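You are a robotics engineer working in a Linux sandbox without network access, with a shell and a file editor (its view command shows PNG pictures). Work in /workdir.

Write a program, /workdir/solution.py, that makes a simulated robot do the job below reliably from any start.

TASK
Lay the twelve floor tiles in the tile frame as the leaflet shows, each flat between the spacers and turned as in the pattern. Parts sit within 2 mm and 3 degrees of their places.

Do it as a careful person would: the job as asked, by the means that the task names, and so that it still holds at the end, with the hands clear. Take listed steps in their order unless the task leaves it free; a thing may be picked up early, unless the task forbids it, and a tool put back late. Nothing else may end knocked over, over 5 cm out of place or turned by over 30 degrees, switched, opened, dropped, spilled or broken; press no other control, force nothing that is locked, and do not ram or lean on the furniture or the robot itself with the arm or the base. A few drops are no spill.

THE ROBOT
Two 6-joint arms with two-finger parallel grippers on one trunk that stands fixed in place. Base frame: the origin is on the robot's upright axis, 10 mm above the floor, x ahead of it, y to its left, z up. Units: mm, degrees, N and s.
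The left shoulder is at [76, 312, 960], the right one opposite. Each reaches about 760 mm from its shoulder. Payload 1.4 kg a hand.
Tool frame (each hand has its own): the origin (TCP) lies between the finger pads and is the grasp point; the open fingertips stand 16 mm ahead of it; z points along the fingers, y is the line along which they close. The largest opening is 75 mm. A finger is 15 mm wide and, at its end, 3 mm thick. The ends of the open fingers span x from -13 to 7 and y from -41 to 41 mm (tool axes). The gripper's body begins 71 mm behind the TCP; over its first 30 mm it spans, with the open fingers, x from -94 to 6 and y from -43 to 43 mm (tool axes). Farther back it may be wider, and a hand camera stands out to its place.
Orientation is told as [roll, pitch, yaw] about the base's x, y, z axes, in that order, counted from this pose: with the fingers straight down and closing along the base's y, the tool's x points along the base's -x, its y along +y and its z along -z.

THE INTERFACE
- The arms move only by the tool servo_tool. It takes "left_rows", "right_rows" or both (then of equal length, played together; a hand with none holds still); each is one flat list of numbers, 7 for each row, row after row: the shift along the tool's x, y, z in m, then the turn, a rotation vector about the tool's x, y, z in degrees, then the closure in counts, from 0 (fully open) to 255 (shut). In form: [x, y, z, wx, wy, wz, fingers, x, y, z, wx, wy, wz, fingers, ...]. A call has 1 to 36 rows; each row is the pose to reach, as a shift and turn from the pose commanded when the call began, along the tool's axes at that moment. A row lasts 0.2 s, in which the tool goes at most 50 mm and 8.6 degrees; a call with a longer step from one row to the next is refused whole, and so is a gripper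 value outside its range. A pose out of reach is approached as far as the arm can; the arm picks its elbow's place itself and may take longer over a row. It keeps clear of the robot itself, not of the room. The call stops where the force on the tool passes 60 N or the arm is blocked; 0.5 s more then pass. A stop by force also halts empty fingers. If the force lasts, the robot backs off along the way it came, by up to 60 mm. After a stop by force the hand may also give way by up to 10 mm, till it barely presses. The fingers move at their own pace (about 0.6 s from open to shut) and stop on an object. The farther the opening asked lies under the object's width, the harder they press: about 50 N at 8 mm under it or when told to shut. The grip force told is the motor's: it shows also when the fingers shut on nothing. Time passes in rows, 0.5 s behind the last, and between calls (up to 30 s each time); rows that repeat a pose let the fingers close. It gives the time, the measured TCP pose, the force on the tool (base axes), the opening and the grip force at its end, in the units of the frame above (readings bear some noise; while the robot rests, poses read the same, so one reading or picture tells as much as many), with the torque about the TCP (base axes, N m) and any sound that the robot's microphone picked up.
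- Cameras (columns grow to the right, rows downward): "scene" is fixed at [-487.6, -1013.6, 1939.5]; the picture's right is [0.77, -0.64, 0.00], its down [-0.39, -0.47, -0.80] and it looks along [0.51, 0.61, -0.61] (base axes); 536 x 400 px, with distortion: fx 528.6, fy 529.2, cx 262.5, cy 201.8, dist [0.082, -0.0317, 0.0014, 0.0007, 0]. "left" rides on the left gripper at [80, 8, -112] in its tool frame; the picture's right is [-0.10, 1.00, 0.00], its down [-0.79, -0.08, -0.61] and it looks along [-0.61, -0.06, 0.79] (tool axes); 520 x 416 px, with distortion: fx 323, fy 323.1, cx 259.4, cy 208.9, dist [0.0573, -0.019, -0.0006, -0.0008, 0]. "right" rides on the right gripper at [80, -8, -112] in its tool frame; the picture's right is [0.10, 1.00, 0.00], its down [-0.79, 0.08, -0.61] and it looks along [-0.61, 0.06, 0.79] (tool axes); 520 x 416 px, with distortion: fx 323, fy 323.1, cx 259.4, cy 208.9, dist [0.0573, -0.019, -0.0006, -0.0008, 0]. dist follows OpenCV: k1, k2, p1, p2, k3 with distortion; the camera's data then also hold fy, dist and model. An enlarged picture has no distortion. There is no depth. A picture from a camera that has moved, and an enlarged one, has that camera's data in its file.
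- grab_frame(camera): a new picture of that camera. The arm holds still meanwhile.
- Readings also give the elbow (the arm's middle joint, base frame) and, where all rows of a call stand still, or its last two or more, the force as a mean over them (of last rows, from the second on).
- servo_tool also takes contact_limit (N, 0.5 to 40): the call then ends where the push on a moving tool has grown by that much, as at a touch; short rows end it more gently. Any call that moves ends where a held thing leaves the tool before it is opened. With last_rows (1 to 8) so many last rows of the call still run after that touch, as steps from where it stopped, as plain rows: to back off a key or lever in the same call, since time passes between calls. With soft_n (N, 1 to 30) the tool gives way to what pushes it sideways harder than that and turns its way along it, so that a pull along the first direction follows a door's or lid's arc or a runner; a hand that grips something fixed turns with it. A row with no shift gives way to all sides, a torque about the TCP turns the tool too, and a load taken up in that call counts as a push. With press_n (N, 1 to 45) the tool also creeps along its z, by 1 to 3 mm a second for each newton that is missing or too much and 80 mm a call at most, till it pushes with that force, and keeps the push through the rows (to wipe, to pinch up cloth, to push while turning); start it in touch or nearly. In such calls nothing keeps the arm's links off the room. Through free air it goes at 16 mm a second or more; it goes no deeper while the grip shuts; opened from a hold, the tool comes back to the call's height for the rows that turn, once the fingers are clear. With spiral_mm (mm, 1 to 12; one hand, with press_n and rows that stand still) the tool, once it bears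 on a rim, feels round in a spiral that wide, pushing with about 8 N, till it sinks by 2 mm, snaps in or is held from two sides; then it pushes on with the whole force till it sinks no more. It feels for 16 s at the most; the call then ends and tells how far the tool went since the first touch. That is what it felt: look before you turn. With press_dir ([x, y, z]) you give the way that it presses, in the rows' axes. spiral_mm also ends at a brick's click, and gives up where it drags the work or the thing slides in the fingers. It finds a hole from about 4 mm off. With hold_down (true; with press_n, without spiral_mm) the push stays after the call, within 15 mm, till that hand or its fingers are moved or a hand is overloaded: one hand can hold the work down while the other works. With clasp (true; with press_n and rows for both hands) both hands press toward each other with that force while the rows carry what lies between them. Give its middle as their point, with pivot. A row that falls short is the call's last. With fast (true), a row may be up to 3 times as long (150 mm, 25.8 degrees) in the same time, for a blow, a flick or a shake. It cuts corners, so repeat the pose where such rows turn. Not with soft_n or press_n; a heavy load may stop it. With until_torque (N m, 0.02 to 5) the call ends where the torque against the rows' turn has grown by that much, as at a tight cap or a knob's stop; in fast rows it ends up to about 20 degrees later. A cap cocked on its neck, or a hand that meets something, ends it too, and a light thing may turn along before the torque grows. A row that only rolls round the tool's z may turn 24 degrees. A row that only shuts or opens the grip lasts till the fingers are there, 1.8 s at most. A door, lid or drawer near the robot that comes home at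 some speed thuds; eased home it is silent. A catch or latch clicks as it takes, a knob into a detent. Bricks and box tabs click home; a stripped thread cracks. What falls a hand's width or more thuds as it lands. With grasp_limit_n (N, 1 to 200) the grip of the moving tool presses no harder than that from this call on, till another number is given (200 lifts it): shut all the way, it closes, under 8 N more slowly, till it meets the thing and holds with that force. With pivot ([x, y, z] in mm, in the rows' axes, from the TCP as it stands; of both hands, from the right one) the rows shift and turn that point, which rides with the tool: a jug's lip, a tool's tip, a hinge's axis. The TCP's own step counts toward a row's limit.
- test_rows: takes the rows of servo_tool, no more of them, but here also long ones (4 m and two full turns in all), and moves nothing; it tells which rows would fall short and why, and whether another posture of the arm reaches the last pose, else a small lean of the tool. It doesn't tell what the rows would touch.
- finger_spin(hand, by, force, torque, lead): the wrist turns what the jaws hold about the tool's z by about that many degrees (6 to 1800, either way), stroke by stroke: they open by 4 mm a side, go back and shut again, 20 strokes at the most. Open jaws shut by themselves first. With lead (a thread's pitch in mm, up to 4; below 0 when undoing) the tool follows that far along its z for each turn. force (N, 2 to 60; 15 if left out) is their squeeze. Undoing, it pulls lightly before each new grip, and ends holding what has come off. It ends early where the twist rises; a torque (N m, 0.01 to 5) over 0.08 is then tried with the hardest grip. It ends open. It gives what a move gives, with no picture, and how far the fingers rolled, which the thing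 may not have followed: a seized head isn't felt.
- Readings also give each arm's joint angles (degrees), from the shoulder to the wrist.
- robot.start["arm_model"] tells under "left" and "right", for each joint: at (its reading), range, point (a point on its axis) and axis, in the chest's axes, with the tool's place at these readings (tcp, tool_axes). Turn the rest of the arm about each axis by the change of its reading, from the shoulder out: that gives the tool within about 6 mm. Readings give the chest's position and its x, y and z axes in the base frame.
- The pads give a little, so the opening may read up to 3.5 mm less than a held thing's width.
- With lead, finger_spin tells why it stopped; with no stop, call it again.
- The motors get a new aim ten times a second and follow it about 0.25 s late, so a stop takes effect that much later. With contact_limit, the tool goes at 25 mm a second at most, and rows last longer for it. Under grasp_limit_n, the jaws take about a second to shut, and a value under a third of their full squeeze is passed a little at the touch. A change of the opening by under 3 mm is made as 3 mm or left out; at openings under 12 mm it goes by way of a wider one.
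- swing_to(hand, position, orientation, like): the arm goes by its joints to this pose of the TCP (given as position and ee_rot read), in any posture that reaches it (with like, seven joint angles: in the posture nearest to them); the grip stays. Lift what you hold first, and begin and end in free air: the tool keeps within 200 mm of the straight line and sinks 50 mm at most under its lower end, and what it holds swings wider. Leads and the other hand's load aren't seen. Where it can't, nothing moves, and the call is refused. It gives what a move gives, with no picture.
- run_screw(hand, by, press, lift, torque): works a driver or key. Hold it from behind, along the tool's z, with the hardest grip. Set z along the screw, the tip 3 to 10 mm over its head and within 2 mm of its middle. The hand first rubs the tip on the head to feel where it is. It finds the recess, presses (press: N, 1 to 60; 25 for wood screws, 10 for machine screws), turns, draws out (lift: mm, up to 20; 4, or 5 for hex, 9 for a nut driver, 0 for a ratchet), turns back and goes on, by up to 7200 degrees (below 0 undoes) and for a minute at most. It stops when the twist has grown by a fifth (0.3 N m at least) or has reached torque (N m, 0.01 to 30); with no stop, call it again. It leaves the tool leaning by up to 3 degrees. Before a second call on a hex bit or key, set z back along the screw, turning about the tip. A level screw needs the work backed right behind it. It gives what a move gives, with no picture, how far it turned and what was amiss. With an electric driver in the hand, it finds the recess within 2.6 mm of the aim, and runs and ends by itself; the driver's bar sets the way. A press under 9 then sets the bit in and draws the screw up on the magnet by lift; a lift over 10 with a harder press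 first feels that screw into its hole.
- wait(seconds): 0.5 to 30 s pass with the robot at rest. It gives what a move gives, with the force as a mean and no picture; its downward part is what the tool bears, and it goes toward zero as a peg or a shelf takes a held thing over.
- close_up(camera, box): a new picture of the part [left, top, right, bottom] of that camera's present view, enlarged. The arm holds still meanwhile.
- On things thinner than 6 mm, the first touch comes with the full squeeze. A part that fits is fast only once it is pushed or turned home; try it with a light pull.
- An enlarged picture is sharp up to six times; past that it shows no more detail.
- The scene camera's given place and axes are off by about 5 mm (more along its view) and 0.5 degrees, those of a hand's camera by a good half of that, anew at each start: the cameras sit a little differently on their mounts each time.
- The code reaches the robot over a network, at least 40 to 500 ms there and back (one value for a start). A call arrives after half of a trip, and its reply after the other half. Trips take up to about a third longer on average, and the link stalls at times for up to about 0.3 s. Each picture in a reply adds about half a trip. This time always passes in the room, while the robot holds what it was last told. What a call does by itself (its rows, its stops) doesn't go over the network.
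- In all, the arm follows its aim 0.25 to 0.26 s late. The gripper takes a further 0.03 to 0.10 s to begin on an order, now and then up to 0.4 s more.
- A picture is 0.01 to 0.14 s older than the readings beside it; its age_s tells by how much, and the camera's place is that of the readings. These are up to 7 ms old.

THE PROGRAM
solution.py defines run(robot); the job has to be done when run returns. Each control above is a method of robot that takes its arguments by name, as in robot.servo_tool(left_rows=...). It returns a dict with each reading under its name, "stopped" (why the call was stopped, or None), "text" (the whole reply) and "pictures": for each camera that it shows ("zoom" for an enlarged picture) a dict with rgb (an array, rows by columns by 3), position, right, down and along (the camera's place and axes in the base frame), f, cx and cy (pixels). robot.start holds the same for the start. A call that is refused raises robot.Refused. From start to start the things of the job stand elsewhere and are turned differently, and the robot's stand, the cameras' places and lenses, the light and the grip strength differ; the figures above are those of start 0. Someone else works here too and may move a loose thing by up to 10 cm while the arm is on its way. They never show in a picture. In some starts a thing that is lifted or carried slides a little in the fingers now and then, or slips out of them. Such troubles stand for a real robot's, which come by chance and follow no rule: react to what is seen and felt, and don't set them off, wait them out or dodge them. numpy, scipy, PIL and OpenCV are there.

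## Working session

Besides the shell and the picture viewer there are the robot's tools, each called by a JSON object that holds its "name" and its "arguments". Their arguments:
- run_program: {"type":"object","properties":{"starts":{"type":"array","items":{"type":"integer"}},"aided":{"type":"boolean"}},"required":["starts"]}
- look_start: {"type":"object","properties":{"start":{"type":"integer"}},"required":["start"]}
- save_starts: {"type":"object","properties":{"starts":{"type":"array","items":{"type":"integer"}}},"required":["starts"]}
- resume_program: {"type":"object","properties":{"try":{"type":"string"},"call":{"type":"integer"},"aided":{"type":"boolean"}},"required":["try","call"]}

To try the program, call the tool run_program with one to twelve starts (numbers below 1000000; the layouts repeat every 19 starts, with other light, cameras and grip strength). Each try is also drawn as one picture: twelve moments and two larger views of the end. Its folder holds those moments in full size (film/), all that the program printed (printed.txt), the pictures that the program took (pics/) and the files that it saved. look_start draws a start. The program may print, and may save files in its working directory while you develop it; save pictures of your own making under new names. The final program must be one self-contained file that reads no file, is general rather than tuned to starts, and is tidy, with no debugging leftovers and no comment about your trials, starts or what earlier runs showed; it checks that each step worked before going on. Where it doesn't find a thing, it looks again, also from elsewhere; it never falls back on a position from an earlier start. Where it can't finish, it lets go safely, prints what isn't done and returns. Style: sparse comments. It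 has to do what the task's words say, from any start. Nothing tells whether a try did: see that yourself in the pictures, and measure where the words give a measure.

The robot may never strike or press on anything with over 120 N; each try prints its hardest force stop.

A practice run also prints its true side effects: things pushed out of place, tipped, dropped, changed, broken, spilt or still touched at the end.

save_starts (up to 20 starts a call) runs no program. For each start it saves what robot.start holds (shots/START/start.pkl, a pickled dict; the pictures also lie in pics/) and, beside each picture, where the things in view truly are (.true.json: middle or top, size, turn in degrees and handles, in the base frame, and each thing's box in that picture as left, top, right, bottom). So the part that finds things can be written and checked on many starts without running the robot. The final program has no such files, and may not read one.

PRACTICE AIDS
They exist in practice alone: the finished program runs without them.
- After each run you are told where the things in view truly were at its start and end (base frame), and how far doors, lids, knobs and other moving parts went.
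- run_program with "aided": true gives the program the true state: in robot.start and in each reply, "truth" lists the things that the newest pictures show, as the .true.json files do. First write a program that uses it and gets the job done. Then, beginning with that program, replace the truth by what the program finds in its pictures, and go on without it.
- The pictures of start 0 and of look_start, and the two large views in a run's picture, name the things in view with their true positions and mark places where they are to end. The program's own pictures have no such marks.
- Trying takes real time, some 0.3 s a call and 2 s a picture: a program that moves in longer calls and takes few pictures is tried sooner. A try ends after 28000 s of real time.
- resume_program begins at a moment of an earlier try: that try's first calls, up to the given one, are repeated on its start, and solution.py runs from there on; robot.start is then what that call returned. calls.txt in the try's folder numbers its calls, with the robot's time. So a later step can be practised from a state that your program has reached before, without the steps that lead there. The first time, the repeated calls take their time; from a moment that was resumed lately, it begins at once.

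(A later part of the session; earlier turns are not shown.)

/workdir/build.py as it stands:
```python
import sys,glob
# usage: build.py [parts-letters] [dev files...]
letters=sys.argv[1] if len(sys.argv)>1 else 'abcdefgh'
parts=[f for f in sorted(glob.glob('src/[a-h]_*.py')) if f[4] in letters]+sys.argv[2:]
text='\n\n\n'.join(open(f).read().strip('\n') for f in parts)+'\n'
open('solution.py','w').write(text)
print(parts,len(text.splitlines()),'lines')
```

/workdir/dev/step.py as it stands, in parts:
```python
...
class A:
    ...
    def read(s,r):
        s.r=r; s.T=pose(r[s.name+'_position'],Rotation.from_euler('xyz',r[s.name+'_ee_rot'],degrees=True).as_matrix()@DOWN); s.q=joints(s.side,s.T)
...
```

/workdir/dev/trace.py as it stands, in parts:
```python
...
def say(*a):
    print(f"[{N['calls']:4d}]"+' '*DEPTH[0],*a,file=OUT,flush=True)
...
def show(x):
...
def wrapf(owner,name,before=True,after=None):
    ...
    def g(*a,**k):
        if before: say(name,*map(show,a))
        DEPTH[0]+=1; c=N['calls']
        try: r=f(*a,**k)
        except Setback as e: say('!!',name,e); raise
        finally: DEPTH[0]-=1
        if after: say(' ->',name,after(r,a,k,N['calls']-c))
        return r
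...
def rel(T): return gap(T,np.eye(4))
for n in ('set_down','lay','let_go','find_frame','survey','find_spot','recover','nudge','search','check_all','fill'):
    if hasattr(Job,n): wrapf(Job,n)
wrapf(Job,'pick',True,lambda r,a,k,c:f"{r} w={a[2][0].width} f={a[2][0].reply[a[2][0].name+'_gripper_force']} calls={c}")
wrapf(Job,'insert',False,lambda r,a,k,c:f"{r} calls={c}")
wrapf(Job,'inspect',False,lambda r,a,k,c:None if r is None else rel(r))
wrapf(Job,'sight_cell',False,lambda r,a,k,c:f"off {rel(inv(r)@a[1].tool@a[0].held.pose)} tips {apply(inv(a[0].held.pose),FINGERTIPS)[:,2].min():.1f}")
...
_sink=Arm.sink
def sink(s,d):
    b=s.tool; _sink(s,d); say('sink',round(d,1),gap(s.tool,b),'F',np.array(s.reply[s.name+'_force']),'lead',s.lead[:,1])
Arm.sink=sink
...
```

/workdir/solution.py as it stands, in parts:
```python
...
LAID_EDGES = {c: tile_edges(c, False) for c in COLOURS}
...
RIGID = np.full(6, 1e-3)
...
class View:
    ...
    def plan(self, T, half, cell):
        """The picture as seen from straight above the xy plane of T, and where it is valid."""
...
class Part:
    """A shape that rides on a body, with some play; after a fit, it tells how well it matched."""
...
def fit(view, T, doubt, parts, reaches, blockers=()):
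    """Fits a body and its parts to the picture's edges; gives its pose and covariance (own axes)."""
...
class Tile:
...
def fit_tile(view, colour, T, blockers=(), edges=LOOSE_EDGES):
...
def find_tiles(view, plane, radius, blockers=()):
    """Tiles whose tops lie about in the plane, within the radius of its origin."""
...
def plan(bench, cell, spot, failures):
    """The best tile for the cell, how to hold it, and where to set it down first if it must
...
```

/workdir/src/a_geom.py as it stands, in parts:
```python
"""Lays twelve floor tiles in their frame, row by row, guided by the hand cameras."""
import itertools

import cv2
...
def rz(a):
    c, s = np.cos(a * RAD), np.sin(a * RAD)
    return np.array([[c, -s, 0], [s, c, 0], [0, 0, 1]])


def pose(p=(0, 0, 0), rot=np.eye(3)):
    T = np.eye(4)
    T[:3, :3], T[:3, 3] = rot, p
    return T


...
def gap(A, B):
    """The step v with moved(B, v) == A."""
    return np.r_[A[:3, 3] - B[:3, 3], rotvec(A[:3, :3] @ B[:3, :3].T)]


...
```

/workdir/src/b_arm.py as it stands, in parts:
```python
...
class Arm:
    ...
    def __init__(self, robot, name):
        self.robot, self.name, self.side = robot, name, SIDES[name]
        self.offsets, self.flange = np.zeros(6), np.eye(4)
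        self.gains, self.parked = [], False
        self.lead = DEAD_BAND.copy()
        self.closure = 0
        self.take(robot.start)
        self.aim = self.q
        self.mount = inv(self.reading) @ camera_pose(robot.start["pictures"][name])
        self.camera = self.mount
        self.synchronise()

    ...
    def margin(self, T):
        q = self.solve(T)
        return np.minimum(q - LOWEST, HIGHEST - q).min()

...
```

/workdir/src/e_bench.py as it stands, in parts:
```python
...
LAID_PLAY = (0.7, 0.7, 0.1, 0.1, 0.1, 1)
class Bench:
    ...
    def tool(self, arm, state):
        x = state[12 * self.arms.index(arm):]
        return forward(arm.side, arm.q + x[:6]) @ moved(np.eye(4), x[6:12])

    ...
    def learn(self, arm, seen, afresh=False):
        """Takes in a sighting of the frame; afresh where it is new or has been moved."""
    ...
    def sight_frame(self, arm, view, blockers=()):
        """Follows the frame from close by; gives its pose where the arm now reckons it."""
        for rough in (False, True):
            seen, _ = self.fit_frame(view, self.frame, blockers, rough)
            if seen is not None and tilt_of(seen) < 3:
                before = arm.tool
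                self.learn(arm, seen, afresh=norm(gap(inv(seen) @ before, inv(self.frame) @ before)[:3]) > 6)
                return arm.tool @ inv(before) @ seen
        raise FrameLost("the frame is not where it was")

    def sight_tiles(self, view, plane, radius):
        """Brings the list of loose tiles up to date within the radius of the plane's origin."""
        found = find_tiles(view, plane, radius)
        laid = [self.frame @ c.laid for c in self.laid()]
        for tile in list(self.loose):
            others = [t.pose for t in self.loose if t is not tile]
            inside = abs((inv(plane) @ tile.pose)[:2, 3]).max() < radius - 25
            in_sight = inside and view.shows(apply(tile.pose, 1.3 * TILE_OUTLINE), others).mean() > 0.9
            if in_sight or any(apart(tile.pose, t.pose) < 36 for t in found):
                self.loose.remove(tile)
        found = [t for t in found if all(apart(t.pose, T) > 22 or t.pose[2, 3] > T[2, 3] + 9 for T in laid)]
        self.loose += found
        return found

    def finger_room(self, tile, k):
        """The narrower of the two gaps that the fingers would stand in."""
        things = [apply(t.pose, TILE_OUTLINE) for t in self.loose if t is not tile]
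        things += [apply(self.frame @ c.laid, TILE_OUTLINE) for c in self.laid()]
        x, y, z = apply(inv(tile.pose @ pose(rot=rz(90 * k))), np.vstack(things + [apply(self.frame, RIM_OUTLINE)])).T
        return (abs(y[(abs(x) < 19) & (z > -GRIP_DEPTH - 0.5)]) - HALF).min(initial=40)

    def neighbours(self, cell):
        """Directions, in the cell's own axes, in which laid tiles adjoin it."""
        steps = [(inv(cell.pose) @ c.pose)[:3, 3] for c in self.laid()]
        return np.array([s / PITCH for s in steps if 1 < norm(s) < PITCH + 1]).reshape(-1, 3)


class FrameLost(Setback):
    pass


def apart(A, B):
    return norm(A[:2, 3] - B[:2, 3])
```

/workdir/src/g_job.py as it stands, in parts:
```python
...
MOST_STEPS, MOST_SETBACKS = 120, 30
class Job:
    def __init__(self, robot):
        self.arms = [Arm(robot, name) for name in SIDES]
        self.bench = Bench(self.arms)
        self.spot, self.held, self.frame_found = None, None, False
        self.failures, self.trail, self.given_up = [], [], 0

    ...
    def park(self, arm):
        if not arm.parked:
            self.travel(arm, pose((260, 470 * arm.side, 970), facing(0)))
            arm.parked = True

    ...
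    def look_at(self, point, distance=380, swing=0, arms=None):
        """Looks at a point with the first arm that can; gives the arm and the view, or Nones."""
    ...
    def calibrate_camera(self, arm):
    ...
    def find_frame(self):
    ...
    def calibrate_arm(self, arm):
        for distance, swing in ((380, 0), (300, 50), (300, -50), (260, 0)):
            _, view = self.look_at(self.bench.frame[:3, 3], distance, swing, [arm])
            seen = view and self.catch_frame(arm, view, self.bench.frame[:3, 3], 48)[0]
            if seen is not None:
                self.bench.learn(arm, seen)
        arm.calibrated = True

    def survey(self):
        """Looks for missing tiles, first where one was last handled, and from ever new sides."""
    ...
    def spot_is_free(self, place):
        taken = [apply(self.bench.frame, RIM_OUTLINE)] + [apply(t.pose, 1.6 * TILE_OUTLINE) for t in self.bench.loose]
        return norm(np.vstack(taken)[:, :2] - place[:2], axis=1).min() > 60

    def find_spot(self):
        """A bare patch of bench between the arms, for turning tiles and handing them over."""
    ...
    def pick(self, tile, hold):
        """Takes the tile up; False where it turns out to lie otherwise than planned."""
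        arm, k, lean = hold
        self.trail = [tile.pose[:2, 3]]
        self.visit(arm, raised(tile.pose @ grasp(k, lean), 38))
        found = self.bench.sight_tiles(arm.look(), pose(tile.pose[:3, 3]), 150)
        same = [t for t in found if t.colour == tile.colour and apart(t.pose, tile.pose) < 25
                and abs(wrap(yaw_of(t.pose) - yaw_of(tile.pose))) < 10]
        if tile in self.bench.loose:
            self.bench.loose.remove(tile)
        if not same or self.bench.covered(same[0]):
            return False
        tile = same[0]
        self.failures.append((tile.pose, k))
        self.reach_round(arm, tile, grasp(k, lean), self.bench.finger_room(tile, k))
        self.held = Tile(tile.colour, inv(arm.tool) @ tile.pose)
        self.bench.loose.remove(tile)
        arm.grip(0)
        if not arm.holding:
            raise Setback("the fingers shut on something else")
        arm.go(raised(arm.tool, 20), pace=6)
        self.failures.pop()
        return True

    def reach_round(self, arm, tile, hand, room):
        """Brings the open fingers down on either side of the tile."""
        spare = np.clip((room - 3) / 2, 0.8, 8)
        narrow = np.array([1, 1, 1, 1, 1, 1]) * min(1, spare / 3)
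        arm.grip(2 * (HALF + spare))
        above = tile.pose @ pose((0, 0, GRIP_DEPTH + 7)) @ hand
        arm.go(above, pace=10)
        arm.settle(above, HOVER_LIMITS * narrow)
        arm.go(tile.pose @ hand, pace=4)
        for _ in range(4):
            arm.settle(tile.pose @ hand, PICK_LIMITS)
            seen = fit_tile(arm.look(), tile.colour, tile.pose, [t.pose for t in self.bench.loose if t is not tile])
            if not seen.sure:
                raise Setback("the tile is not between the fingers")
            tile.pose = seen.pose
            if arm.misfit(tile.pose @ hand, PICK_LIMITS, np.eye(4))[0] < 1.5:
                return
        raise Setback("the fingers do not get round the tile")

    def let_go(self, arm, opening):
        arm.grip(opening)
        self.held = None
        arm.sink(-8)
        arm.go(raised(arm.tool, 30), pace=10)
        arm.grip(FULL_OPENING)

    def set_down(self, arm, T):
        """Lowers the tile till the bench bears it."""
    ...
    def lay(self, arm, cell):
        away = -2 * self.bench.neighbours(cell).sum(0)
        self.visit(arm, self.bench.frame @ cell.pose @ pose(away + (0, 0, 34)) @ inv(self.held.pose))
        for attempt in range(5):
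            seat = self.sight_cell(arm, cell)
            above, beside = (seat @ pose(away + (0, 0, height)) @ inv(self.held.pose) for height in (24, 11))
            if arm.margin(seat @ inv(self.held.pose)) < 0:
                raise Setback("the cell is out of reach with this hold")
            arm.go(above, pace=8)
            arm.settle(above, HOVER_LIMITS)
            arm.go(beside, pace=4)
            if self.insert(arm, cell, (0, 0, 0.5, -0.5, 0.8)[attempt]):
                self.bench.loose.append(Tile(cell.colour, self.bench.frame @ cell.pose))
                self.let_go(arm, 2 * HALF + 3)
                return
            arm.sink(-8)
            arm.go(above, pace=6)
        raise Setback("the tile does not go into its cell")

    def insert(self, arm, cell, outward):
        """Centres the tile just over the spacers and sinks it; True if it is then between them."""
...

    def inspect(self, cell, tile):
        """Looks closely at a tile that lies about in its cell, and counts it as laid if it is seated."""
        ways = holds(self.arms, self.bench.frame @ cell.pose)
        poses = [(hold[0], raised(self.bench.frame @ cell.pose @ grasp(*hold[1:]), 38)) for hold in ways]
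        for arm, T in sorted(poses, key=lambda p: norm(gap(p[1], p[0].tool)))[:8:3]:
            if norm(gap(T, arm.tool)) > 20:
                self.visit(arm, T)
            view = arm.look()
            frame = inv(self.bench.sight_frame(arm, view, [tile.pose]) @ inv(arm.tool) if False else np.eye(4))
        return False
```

```bash
cd /workdir && python3 - <<'E'
s=open('src/g_job.py').read()
a=s.index('    def inspect(')
s=s[:a]+'''    def inspect(self, cell):
        """Looks closely at a cell, and counts its tile as laid only if it is seated there."""
        bench, cell.laid, view = self.bench, None, None
        for swing in (0, 40, -40):
            arm, new_view = self.look_at((bench.frame @ cell.pose)[:3, 3], 235, swing,
                                         sorted(self.arms, key=lambda a: a.parked))
            if not arm:
                continue
            view = new_view
            frame = bench.sight_frame(arm, view, [bench.frame @ cell.pose])
            cell.laid = bench.seated(view, frame, cell)
            if cell.laid is not None:
                bench.drop_laid()
                return True
        if view:
            bench.sight_tiles(view, bench.frame @ cell.pose, 120)
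        return False

    # ---- the whole job

    def fill(self, cell):
        """One step toward having the cell filled; False where no tile can be brought to it."""
        bench = self.bench
        seat = bench.frame @ cell.pose
        self.failures = self.failures[-12:]
        if any(t.colour == cell.colour and (abs(gap(t.pose, seat)) < 6).all() for t in bench.loose) and self.inspect(cell):
            return True
        if self.spot is None or not self.spot_is_free(self.spot):
            self.find_spot()
        choice = plan(bench, cell, self.spot, self.failures)
        if choice is None:
            return False
        tile, hold, stage = choice
        if self.pick(tile, hold):
            if stage is None:
                self.lay(hold[0], cell)
                self.trail = [seat[:2, 3]]
                self.inspect(cell)
            else:
                self.set_down(hold[0], stage)
        return True

    def free_hands(self):
        """Sets down a tile that is still held, and draws closed fingers clear."""
        for arm in self.arms:
            if arm.holding and self.held:
                if self.spot is None or not self.spot_is_free(self.spot):
                    self.find_spot()
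                spot = self.origin[:3, 3] if self.spot is None else self.spot
                places = [pose(spot, rz(yaw)) for yaw in range(0, 360, 15)]
                self.set_down(arm, max(places, key=lambda T: arm.margin(T @ inv(self.held.pose))))
            elif arm.closure:
                self.trail.insert(0, arm.tool[:2, 3])
                self.let_go(arm, arm.width + 4)

    def step(self):
        """Does the next thing that is due; False when there is none."""
        for arm in self.arms:
            if arm.camera is arm.mount:
                self.calibrate_camera(arm)
        if not self.frame_found:
            self.find_frame()
        self.free_hands()
        for arm in self.arms[::-1]:
            if not arm.calibrated:
                self.calibrate_arm(arm)
        self.survey()
        if any(self.fill(cell) for cell in self.order() if cell.laid is None):
            for cell in self.bench.cells:
                cell.checked = False
            return True
        for cell in self.order():
            if cell.laid is not None and not cell.checked:
                cell.checked = self.inspect(cell)
                if not cell.checked:
                    return True
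        return False

    def order(self):
        """Row by row from the far one, and along each row toward the robot."""
        row_way, column_way = np.sign(self.bench.frame[0, [1, 0]] + 1e-9)
        return sorted(self.bench.cells, key=lambda c: (-row_way * c.row, -column_way * c.column))

    def work(self):
        setbacks = 0
        for _ in range(MOST_STEPS):
            try:
                if not self.step():
                    break
            except Setback as setback:
                print(f"Setback: {setback}.")
                self.frame_found &= not isinstance(setback, FrameLost)
                setbacks += 1
                if setbacks > MOST_SETBACKS:
                    break
        for _ in range(3):
            with contextlib.suppress(Setback):
                self.free_hands()
                for arm in self.arms:
                    self.park(arm)
        undone = [f"{c.colour} tile in row {c.row + 1}, column {c.column + 1}" for c in self.bench.cells if not c.checked]
        print("Not laid, or not seen to be seated: " + "; ".join(undone) if undone else "All twelve tiles are laid.")


def run(robot):
    Job(robot).work()
'''
s=s.replace('''                self.bench.loose.append(Tile(cell.colour, self.bench.frame @ cell.pose))
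''','')
s=s.replace("        narrow = np.array([1, 1, 1, 1, 1, 1]) * min(1, spare / 3)\n","")
s=s.replace("HOVER_LIMITS * narrow","HOVER_LIMITS * min(1, spare / 3)")
s=s.replace("self.held = Tile(tile.colour, inv(arm.tool) @ tile.pose)","self.held, self.origin = Tile(tile.colour, inv(arm.tool) @ tile.pose), tile.pose")
s=s.replace("self.spot, self.held, self.frame_found = None, None, False","self.spot, self.held, self.origin, self.frame_found = None, None, None, False")
open('src/g_job.py','w').write(s)

s=open('src/a_geom.py').read()
s=s.replace("import itertools\n","import contextlib\nimport itertools\n")
open('src/a_geom.py','w').write(s)

s=open('src/b_arm.py').read()
s=s.replace("self.gains, self.parked = [], False","self.gains, self.parked, self.calibrated = [], False, False")
open('src/b_arm.py','w').write(s)

s=open('src/e_bench.py').read()
s=s.replace('''                before = arm.tool
                self.learn(arm, seen, afresh=norm(gap(inv(seen) @ before, inv(self.frame) @ before)[:3]) > 6)
                return arm.tool @ inv(before) @ seen
''','''                self.learn(arm, seen, afresh=norm(gap(inv(seen) @ view.tool, inv(self.frame) @ view.tool)[:3]) > 6)
                correction = arm.tool @ inv(view.tool)
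                view.tool, view.pose = arm.tool, correction @ view.pose
                return correction @ seen
''')
s=s.replace('''        found = find_tiles(view, plane, radius)
        laid = [self.frame @ c.laid for c in self.laid()]
''','''        found = find_tiles(view, plane, radius)
''')
s=s.replace('''        found = [t for t in found if all(apart(t.pose, T) > 22 or t.pose[2, 3] > T[2, 3] + 9 for T in laid)]
        self.loose += found
        return found
''','''        self.loose += found
        self.drop_laid()
        return [t for t in found if t in self.loose]

    def drop_laid(self):
        """Strikes the tiles that are laid from the list of loose ones."""
        for T in (self.frame @ c.laid for c in self.laid()):
            self.loose = [t for t in self.loose if apart(t.pose, T) > 22 or t.pose[2, 3] > T[2, 3] + 9]

    def seated(self, view, frame, cell):
        """The pose, in the frame, of a tile that lies flat and rightly turned in the cell, or None."""
        others = [frame @ c.laid for c in self.laid()]
        tile = fit_tile(view, cell.colour, frame @ cell.pose, others, LAID_EDGES)
        off = gap(inv(frame @ cell.pose) @ tile.pose, np.eye(4))
        flat = Part(LAID_EDGES[cell.colour], cell.pose, LAID_PLAY)
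        fit(view, frame, RIGID, [flat], (3, 2, 1, 0.6), others)
        shift = gap(inv(cell.pose) @ flat.pose, np.eye(4))
        self.note = (off, shift, tile.share, flat.matched / max(flat.due, 1), flat.due)
        level = tile.sure and norm(off[3:5]) < 3.5 and off[2] < 3
        if level and flat.matched > 0.7 * flat.due and abs(shift[:2]).max() < 1.7 and abs(shift[5]) < 2.6:
            return flat.pose
''')
open('src/e_bench.py','w').write(s)

s=open('dev/trace.py').read()
s=s.replace("wrapf(Job,'inspect',False,lambda r,a,k,c:None if r is None else rel(r))","wrapf(Bench,'seated',False,lambda r,a,k,c:f\"{show(a[3])} {r is not None} {show(a[0].note)}\")")
s=s.replace("('set_down','lay','let_go','find_frame','survey','find_spot','recover','nudge','search','check_all','fill')","('set_down','find_frame','find_spot','fill')")
s=s.replace("wrapf(Job,'insert'","wrapf(Job,'step',False)\nwrapf(Job,'insert'")
s=s.replace("_sink(s,d); say('sink',round(d,1),gap(s.tool,b),'F',np.array(s.reply[s.name+'_force']),'lead',s.lead[:,1])","_sink(s,d); d>0 and say('sink',round(d,1),gap(s.tool,b)[:3])")
s=s.replace("except Setback as e: say('!!',name,e); raise","except Setback as e:\n            if name=='step': say('!!',e)\n            raise")
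open('dev/trace.py','w').write(s)
E
python3 build.py abcdefg dev/trace.py && python3 -m pyflakes solution.py | head
```

```text
['src/a_geom.py', 'src/b_arm.py', 'src/c_shapes.py', 'src/d_vision.py', 'src/e_bench.py', 'src/f_plan.py', 'src/g_job.py', 'dev/trace.py'] 1291 lines
python3.13: No module named pyflakes
```

{"name": "run_program", "arguments": {"starts": [3,6,0,11]}}

```text
start 3: the program ran to its end; ended at 4805 s after 2294 calls; force stops 0; side effects: ht tile10 is still touched; picture: runs/013_start3/film.png
truly, at the start (base frame, mm): tile frame middle [530.0, 36.0, 758.0], turned -77.0 degrees; red corner tile middle [534.0, -228.0, 768.0], turned -6.0 degrees; blue border tile middle [464.0, 356.0, 768.0], turned -90.0 degrees; blue border tile middle [527.0, -310.0, 768.0], turned 178.0 degrees; red corner tile middle [463.0, 438.0, 768.0], turned -1.0 degrees; blue border tile middle [465.0, 274.0, 768.0], turned -89.0 degrees; yellow centre tile middle [521.0, -392.0, 768.0], turned -6.0 degrees; yellow centre tile middle [546.0, 357.0, 768.0], turned 0.0 degrees; blue border tile middle [452.0, -222.0, 768.0], turned 88.0 degrees; red corner tile middle [439.0, -385.0, 768.0], turned -95.0 degrees; blue border tile middle [545.0, 439.0, 768.0], turned -179.0 degrees; blue border tile middle [446.0, -303.0, 768.0], turned -6.0 degrees; red corner tile middle [547.0, 275.0, 768.0], turned 0.0 degrees; first tile board middle [505.0, 357.0, 754.0], turned -90.0 degrees; second tile board middle [486.0, -307.0, 754.0], turned -94.0 degrees; green plug middle [508.0, 725.0, 766.0], turned 41.0 degrees
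truly, at the end (base frame, mm): tile frame middle [531.0, 36.0, 758.0], turned -77.0 degrees; red corner tile middle [534.0, -228.0, 768.0], turned -6.0 degrees; blue border tile middle [464.0, 356.0, 768.0], turned -90.0 degrees; blue border tile middle [390.0, -74.0, 756.0], turned -117.0 degrees; red corner tile middle [463.0, 438.0, 768.0], turned -1.0 degrees; blue border tile middle [465.0, 274.0, 768.0], turned -89.0 degrees; yellow centre tile middle [521.0, -392.0, 768.0], turned -6.0 degrees; yellow centre tile middle [546.0, 357.0, 768.0], turned 0.0 degrees; blue border tile middle [452.0, -222.0, 768.0], turned 88.0 degrees; red corner tile middle [601.0, -29.0, 771.0], turned -167.0 degrees; blue border tile middle [545.0, 439.0, 768.0], turned -179.0 degrees; blue border tile middle [272.0, -97.0, 811.0], turned -116.0 degrees; red corner tile middle [547.0, 275.0, 768.0], turned 0.0 degrees; second tile board middle [486.0, -307.0, 754.0], turned -94.0 degrees; first tile board middle [505.0, 357.0, 754.0], turned -90.0 degrees; green plug middle [508.0, 725.0, 766.0], turned 41.0 degrees
Setback: the tile does not go into its cell.
Setback: right arm: row 3 steps farther than a row can; nothing moved.
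Setback: right arm: row 3 steps farther than a row can; nothing moved.
Setback: right arm: row 3 steps farther than a row can; nothing moved.
Setback: the tile does not go into its cell.
Setback: the tile does not go into its cell.
Setback: the tile does not go into its cell.
Setback: the tile does not go into its cell.
Setback: the tile does not go into its cell.
Setback: the tile does not go into its cell.
Setback: right arm: row 3 steps farther than a row can; nothing moved.
Setback: the tile does not go into its cell.
Setback: right arm stopped: out of reach.
Setback: right arm stopped: out of reach.
Setback: right arm stopped: out of reach.
Setback: right arm stopped: out of reach.
Setback: right arm stopped: out of reach.
Setback: right arm stopped: out of reach.
Setback: right arm stopped: out of reach.
Setback: right arm stopped: out of reach.
Setback: right arm stopped: out of reach.
Setback: right arm stopped: out of reach.
Setback: right arm stopped: out of reach.
Setback: right arm stopped: out of reach.
Setback: right arm stopped: out of reach.
Setback: right arm stopped: out of reach.
Setback: right arm stopped: out of reach.
Setback: right arm stopped: out of reach.
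Setback: right arm stopped: out of reach.
Setback: right arm stopped: out of reach.
Setback: right arm stopped: out of reach.
Not laid, or not seen to be seated: red tile in row 1, column 1; blue tile in row 1, column 2; blue tile in row 1, column 3; red tile in row 1, column 4; blue tile in row 2, column 1; yellow tile in row 2, column 2; yellow tile in row 2, column 3; blue tile in row 2, column 4; red tile in row 3, column 1; blue tile in row 3, column 2; blue tile in row 3, column 3; red tile in row 3, column 4

start 6: the program ran to its end; ended at 1951 s after 818 calls; force stops 0; side effects: none; picture: runs/013_start6/film.png
truly, at the start (base frame, mm): tile frame middle [559.0, 44.0, 751.0], turned 91.0 degrees; red corner tile middle [579.0, -300.0, 760.0], turned 156.0 degrees; blue border tile middle [534.0, 342.0, 760.0], turned 161.0 degrees; blue border tile middle [545.0, -378.0, 760.0], turned 167.0 degrees; red corner tile middle [521.0, 425.0, 760.0], turned 25.0 degrees; blue border tile middle [511.0, 243.0, 760.0], turned -94.0 degrees; yellow centre tile middle [523.0, -457.0, 760.0], turned -17.0 degrees; yellow centre tile middle [600.0, 318.0, 760.0], turned -5.0 degrees; blue border tile middle [488.0, -277.0, 760.0], turned 77.0 degrees; red corner tile middle [444.0, -435.0, 760.0], turned -106.0 degrees; blue border tile middle [607.0, 399.0, 760.0], turned 176.0 degrees; blue border tile middle [466.0, -356.0, 760.0], turned -17.0 degrees; red corner tile middle [593.0, 236.0, 760.0], turned -5.0 degrees; second tile board middle [505.0, -367.0, 746.0], turned -105.0 degrees; first tile board middle [559.0, 321.0, 746.0], turned -95.0 degrees
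truly, at the end (base frame, mm): tile frame middle [560.0, 44.0, 751.0], turned 91.0 degrees; red corner tile middle [310.0, 22.0, 748.0], turned 150.0 degrees; blue border tile middle [534.0, 342.0, 760.0], turned 161.0 degrees; blue border tile middle [545.0, -378.0, 760.0], turned 167.0 degrees; red corner tile middle [382.0, -62.0, 748.0], turned 154.0 degrees; blue border tile middle [511.0, 243.0, 760.0], turned -94.0 degrees; yellow centre tile middle [523.0, -457.0, 760.0], turned -17.0 degrees; yellow centre tile middle [600.0, 318.0, 760.0], turned -5.0 degrees; blue border tile middle [488.0, -277.0, 760.0], turned 77.0 degrees; red corner tile middle [444.0, -435.0, 760.0], turned -106.0 degrees; blue border tile middle [607.0, 399.0, 760.0], turned 176.0 degrees; blue border tile middle [466.0, -356.0, 760.0], turned -17.0 degrees; red corner tile middle [593.0, 236.0, 760.0], turned -5.0 degrees; second tile board middle [505.0, -367.0, 746.0], turned -105.0 degrees; first tile board middle [559.0, 321.0, 746.0], turned -95.0 degrees
Setback: left arm stopped: stopped in row 6 (left hand): the held thing left the tool; the commanded pose is now the measured one.
Setback: left arm stopped: stopped in row 8 (left hand): the held thing left the tool; the commanded pose is now the measured one.
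Setback: left arm stopped: stopped in row 9 (left hand): the held thing left the tool; the commanded pose is now the measured one.
Setback: the frame is not where it was.
Setback: the tile does not go into its cell.
Setback: the frame is not where it was.
Setback: right arm stopped: stopped in row 11 (right hand): the held thing left the tool; the commanded pose is now the measured one.
Setback: the tile does not go into its cell.
Setback: left arm: row 3 steps farther than a row can; nothing moved.
Setback: the frame is not where it was.
Setback: right arm stopped: out of reach.
Setback: right arm stopped: out of reach.
Setback: right arm stopped: out of reach.
Setback: right arm stopped: out of reach.
Setback: right arm stopped: out of reach.
Setback: right arm stopped: out of reach.
Setback: right arm stopped: out of reach.
Setback: right arm stopped: out of reach.
Setback: right arm stopped: out of reach.
Setback: right arm stopped: out of reach.
Setback: right arm stopped: out of reach.
Setback: right arm stopped: out of reach.
Setback: right arm stopped: out of reach.
Setback: right arm stopped: out of reach.
Setback: right arm stopped: out of reach.
Setback: right arm stopped: out of reach.
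Setback: right arm stopped: out of reach.
Setback: right arm stopped: out of reach.
Setback: right arm stopped: out of reach.
Setback: right arm stopped: out of reach.
Setback: right arm stopped: out of reach.
Not laid, or not seen to be seated: red tile in row 1, column 1; blue tile in row 1, column 2; blue tile in row 1, column 3; red tile in row 1, column 4; blue tile in row 2, column 1; yellow tile in row 2, column 2; yellow tile in row 2, column 3; blue tile in row 2, column 4; red tile in row 3, column 1; blue tile in row 3, column 2; blue tile in row 3, column 3; red tile in row 3, column 4

start 0: the program ran to its end; ended at 2764 s after 1203 calls; force stops 0; side effects: none; picture: runs/013_start0/film.png
truly, at the start (base frame, mm): tile frame middle [469.0, 175.0, 741.0], turned -96.0 degrees; red corner tile middle [530.0, -110.0, 750.0], turned -1.0 degrees; blue border tile middle [430.0, 487.0, 750.0], turned -89.0 degrees; blue border tile middle [531.0, -191.0, 750.0], turned -177.0 degrees; red corner tile middle [428.0, 569.0, 750.0], turned 0.0 degrees; blue border tile middle [432.0, 405.0, 750.0], turned -88.0 degrees; yellow centre tile middle [532.0, -273.0, 750.0], turned -1.0 degrees; yellow centre tile middle [512.0, 489.0, 750.0], turned 1.0 degrees; blue border tile middle [448.0, -110.0, 750.0], turned 93.0 degrees; red corner tile middle [464.0, -277.0, 750.0], turned 168.0 degrees; blue border tile middle [510.0, 571.0, 750.0], turned -178.0 degrees; blue border tile middle [449.0, -192.0, 750.0], turned -1.0 degrees; red corner tile middle [514.0, 407.0, 750.0], turned 1.0 degrees; first tile board middle [471.0, 488.0, 736.0], turned -89.0 degrees; second tile board middle [490.0, -192.0, 736.0], turned -89.0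 degrees
truly, at the end (base frame, mm): tile frame middle [469.0, 175.0, 741.0], turned -96.0 degrees; red corner tile middle [407.0, 101.0, 753.0], turned 84.0 degrees; blue border tile middle [520.0, 143.0, 753.0], turned -96.0 degrees; blue border tile middle [462.0, 96.0, 753.0], turned 174.0 degrees; red corner tile middle [530.0, 249.0, 753.0], turned -96.0 degrees; blue border tile middle [524.0, 197.0, 753.0], turned -95.0 degrees; yellow centre tile middle [466.0, 148.0, 753.0], turned 84.0 degrees; yellow centre tile middle [472.0, 201.0, 753.0], turned -96.0 degrees; blue border tile middle [451.0, -109.0, 750.0], turned 92.0 degrees; red corner tile middle [423.0, 260.0, 753.0], turned -6.0 degrees; blue border tile middle [476.0, 255.0, 753.0], turned -6.0 degrees; blue border tile middle [419.0, 206.0, 753.0], turned 84.0 degrees; red corner tile middle [515.0, 92.0, 753.0], turned 174.0 degrees; first tile board middle [471.0, 488.0, 736.0], turned -89.0 degrees; second tile board middle [490.0, -192.0, 736.0], turned -89.0 degrees
Setback: right arm stopped: stopped in row 6 (right hand): the held thing left the tool; the commanded pose is now the measured one.
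Not laid, or not seen to be seated: blue tile in row 3, column 2

start 11: the program ran to its end; ended at 2175 s after 941 calls; force stops 0; side effects: none; picture: runs/013_start11/film.png
truly, at the start (base frame, mm): tile frame middle [461.0, 85.0, 748.0], turned -90.0 degrees; red corner tile middle [469.0, -186.0, 758.0], turned -3.0 degrees; blue border tile middle [449.0, 396.0, 758.0], turned -98.0 degrees; blue border tile middle [468.0, -268.0, 758.0], turned -179.0 degrees; red corner tile middle [460.0, 478.0, 758.0], turned -9.0 degrees; blue border tile middle [438.0, 315.0, 758.0], turned -97.0 degrees; yellow centre tile middle [470.0, -368.0, 758.0], turned 159.0 degrees; yellow centre tile middle [530.0, 385.0, 758.0], turned -8.0 degrees; blue border tile middle [393.0, -168.0, 758.0], turned 43.0 degrees; red corner tile middle [385.0, -349.0, 758.0], turned -92.0 degrees; blue border tile middle [541.0, 467.0, 758.0], turned 173.0 degrees; blue border tile middle [386.0, -267.0, 758.0], turned -3.0 degrees; red corner tile middle [519.0, 304.0, 758.0], turned -8.0 degrees; second tile board middle [427.0, -268.0, 744.0], turned -91.0 degrees; first tile board middle [489.0, 391.0, 744.0], turned -98.0 degrees; tile leaflet middle [719.0, -99.0, 870.0], turned -97.0 degrees
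truly, at the end (base frame, mm): tile frame middle [461.0, 85.0, 748.0], turned -90.0 degrees; red corner tile middle [408.0, 165.0, 761.0], turned -1.0 degrees; blue border tile middle [514.0, 111.0, 761.0], turned -90.0 degrees; blue border tile middle [460.0, 5.0, 761.0], turned 180.0 degrees; red corner tile middle [516.0, 164.0, 761.0], turned -90.0 degrees; blue border tile middle [514.0, 58.0, 761.0], turned -90.0 degrees; yellow centre tile middle [470.0, -368.0, 758.0], turned 159.0 degrees; yellow centre tile middle [462.0, 60.0, 761.0], turned 90.0 degrees; blue border tile middle [408.0, 112.0, 761.0], turned 90.0 degrees; red corner tile middle [514.0, 6.0, 761.0], turned 180.0 degrees; blue border tile middle [462.0, 166.0, 761.0], turned 0.0 degrees; blue border tile middle [407.0, 60.0, 761.0], turned 90.0 degrees; red corner tile middle [408.0, 5.0, 761.0], turned 90.0 degrees; first tile board middle [489.0, 391.0, 744.0], turned -98.0 degrees; second tile board middle [427.0, -268.0, 744.0], turned -91.0 degrees
Not laid, or not seen to be seated: yellow tile in row 2, column 2; yellow tile in row 2, column 3
```

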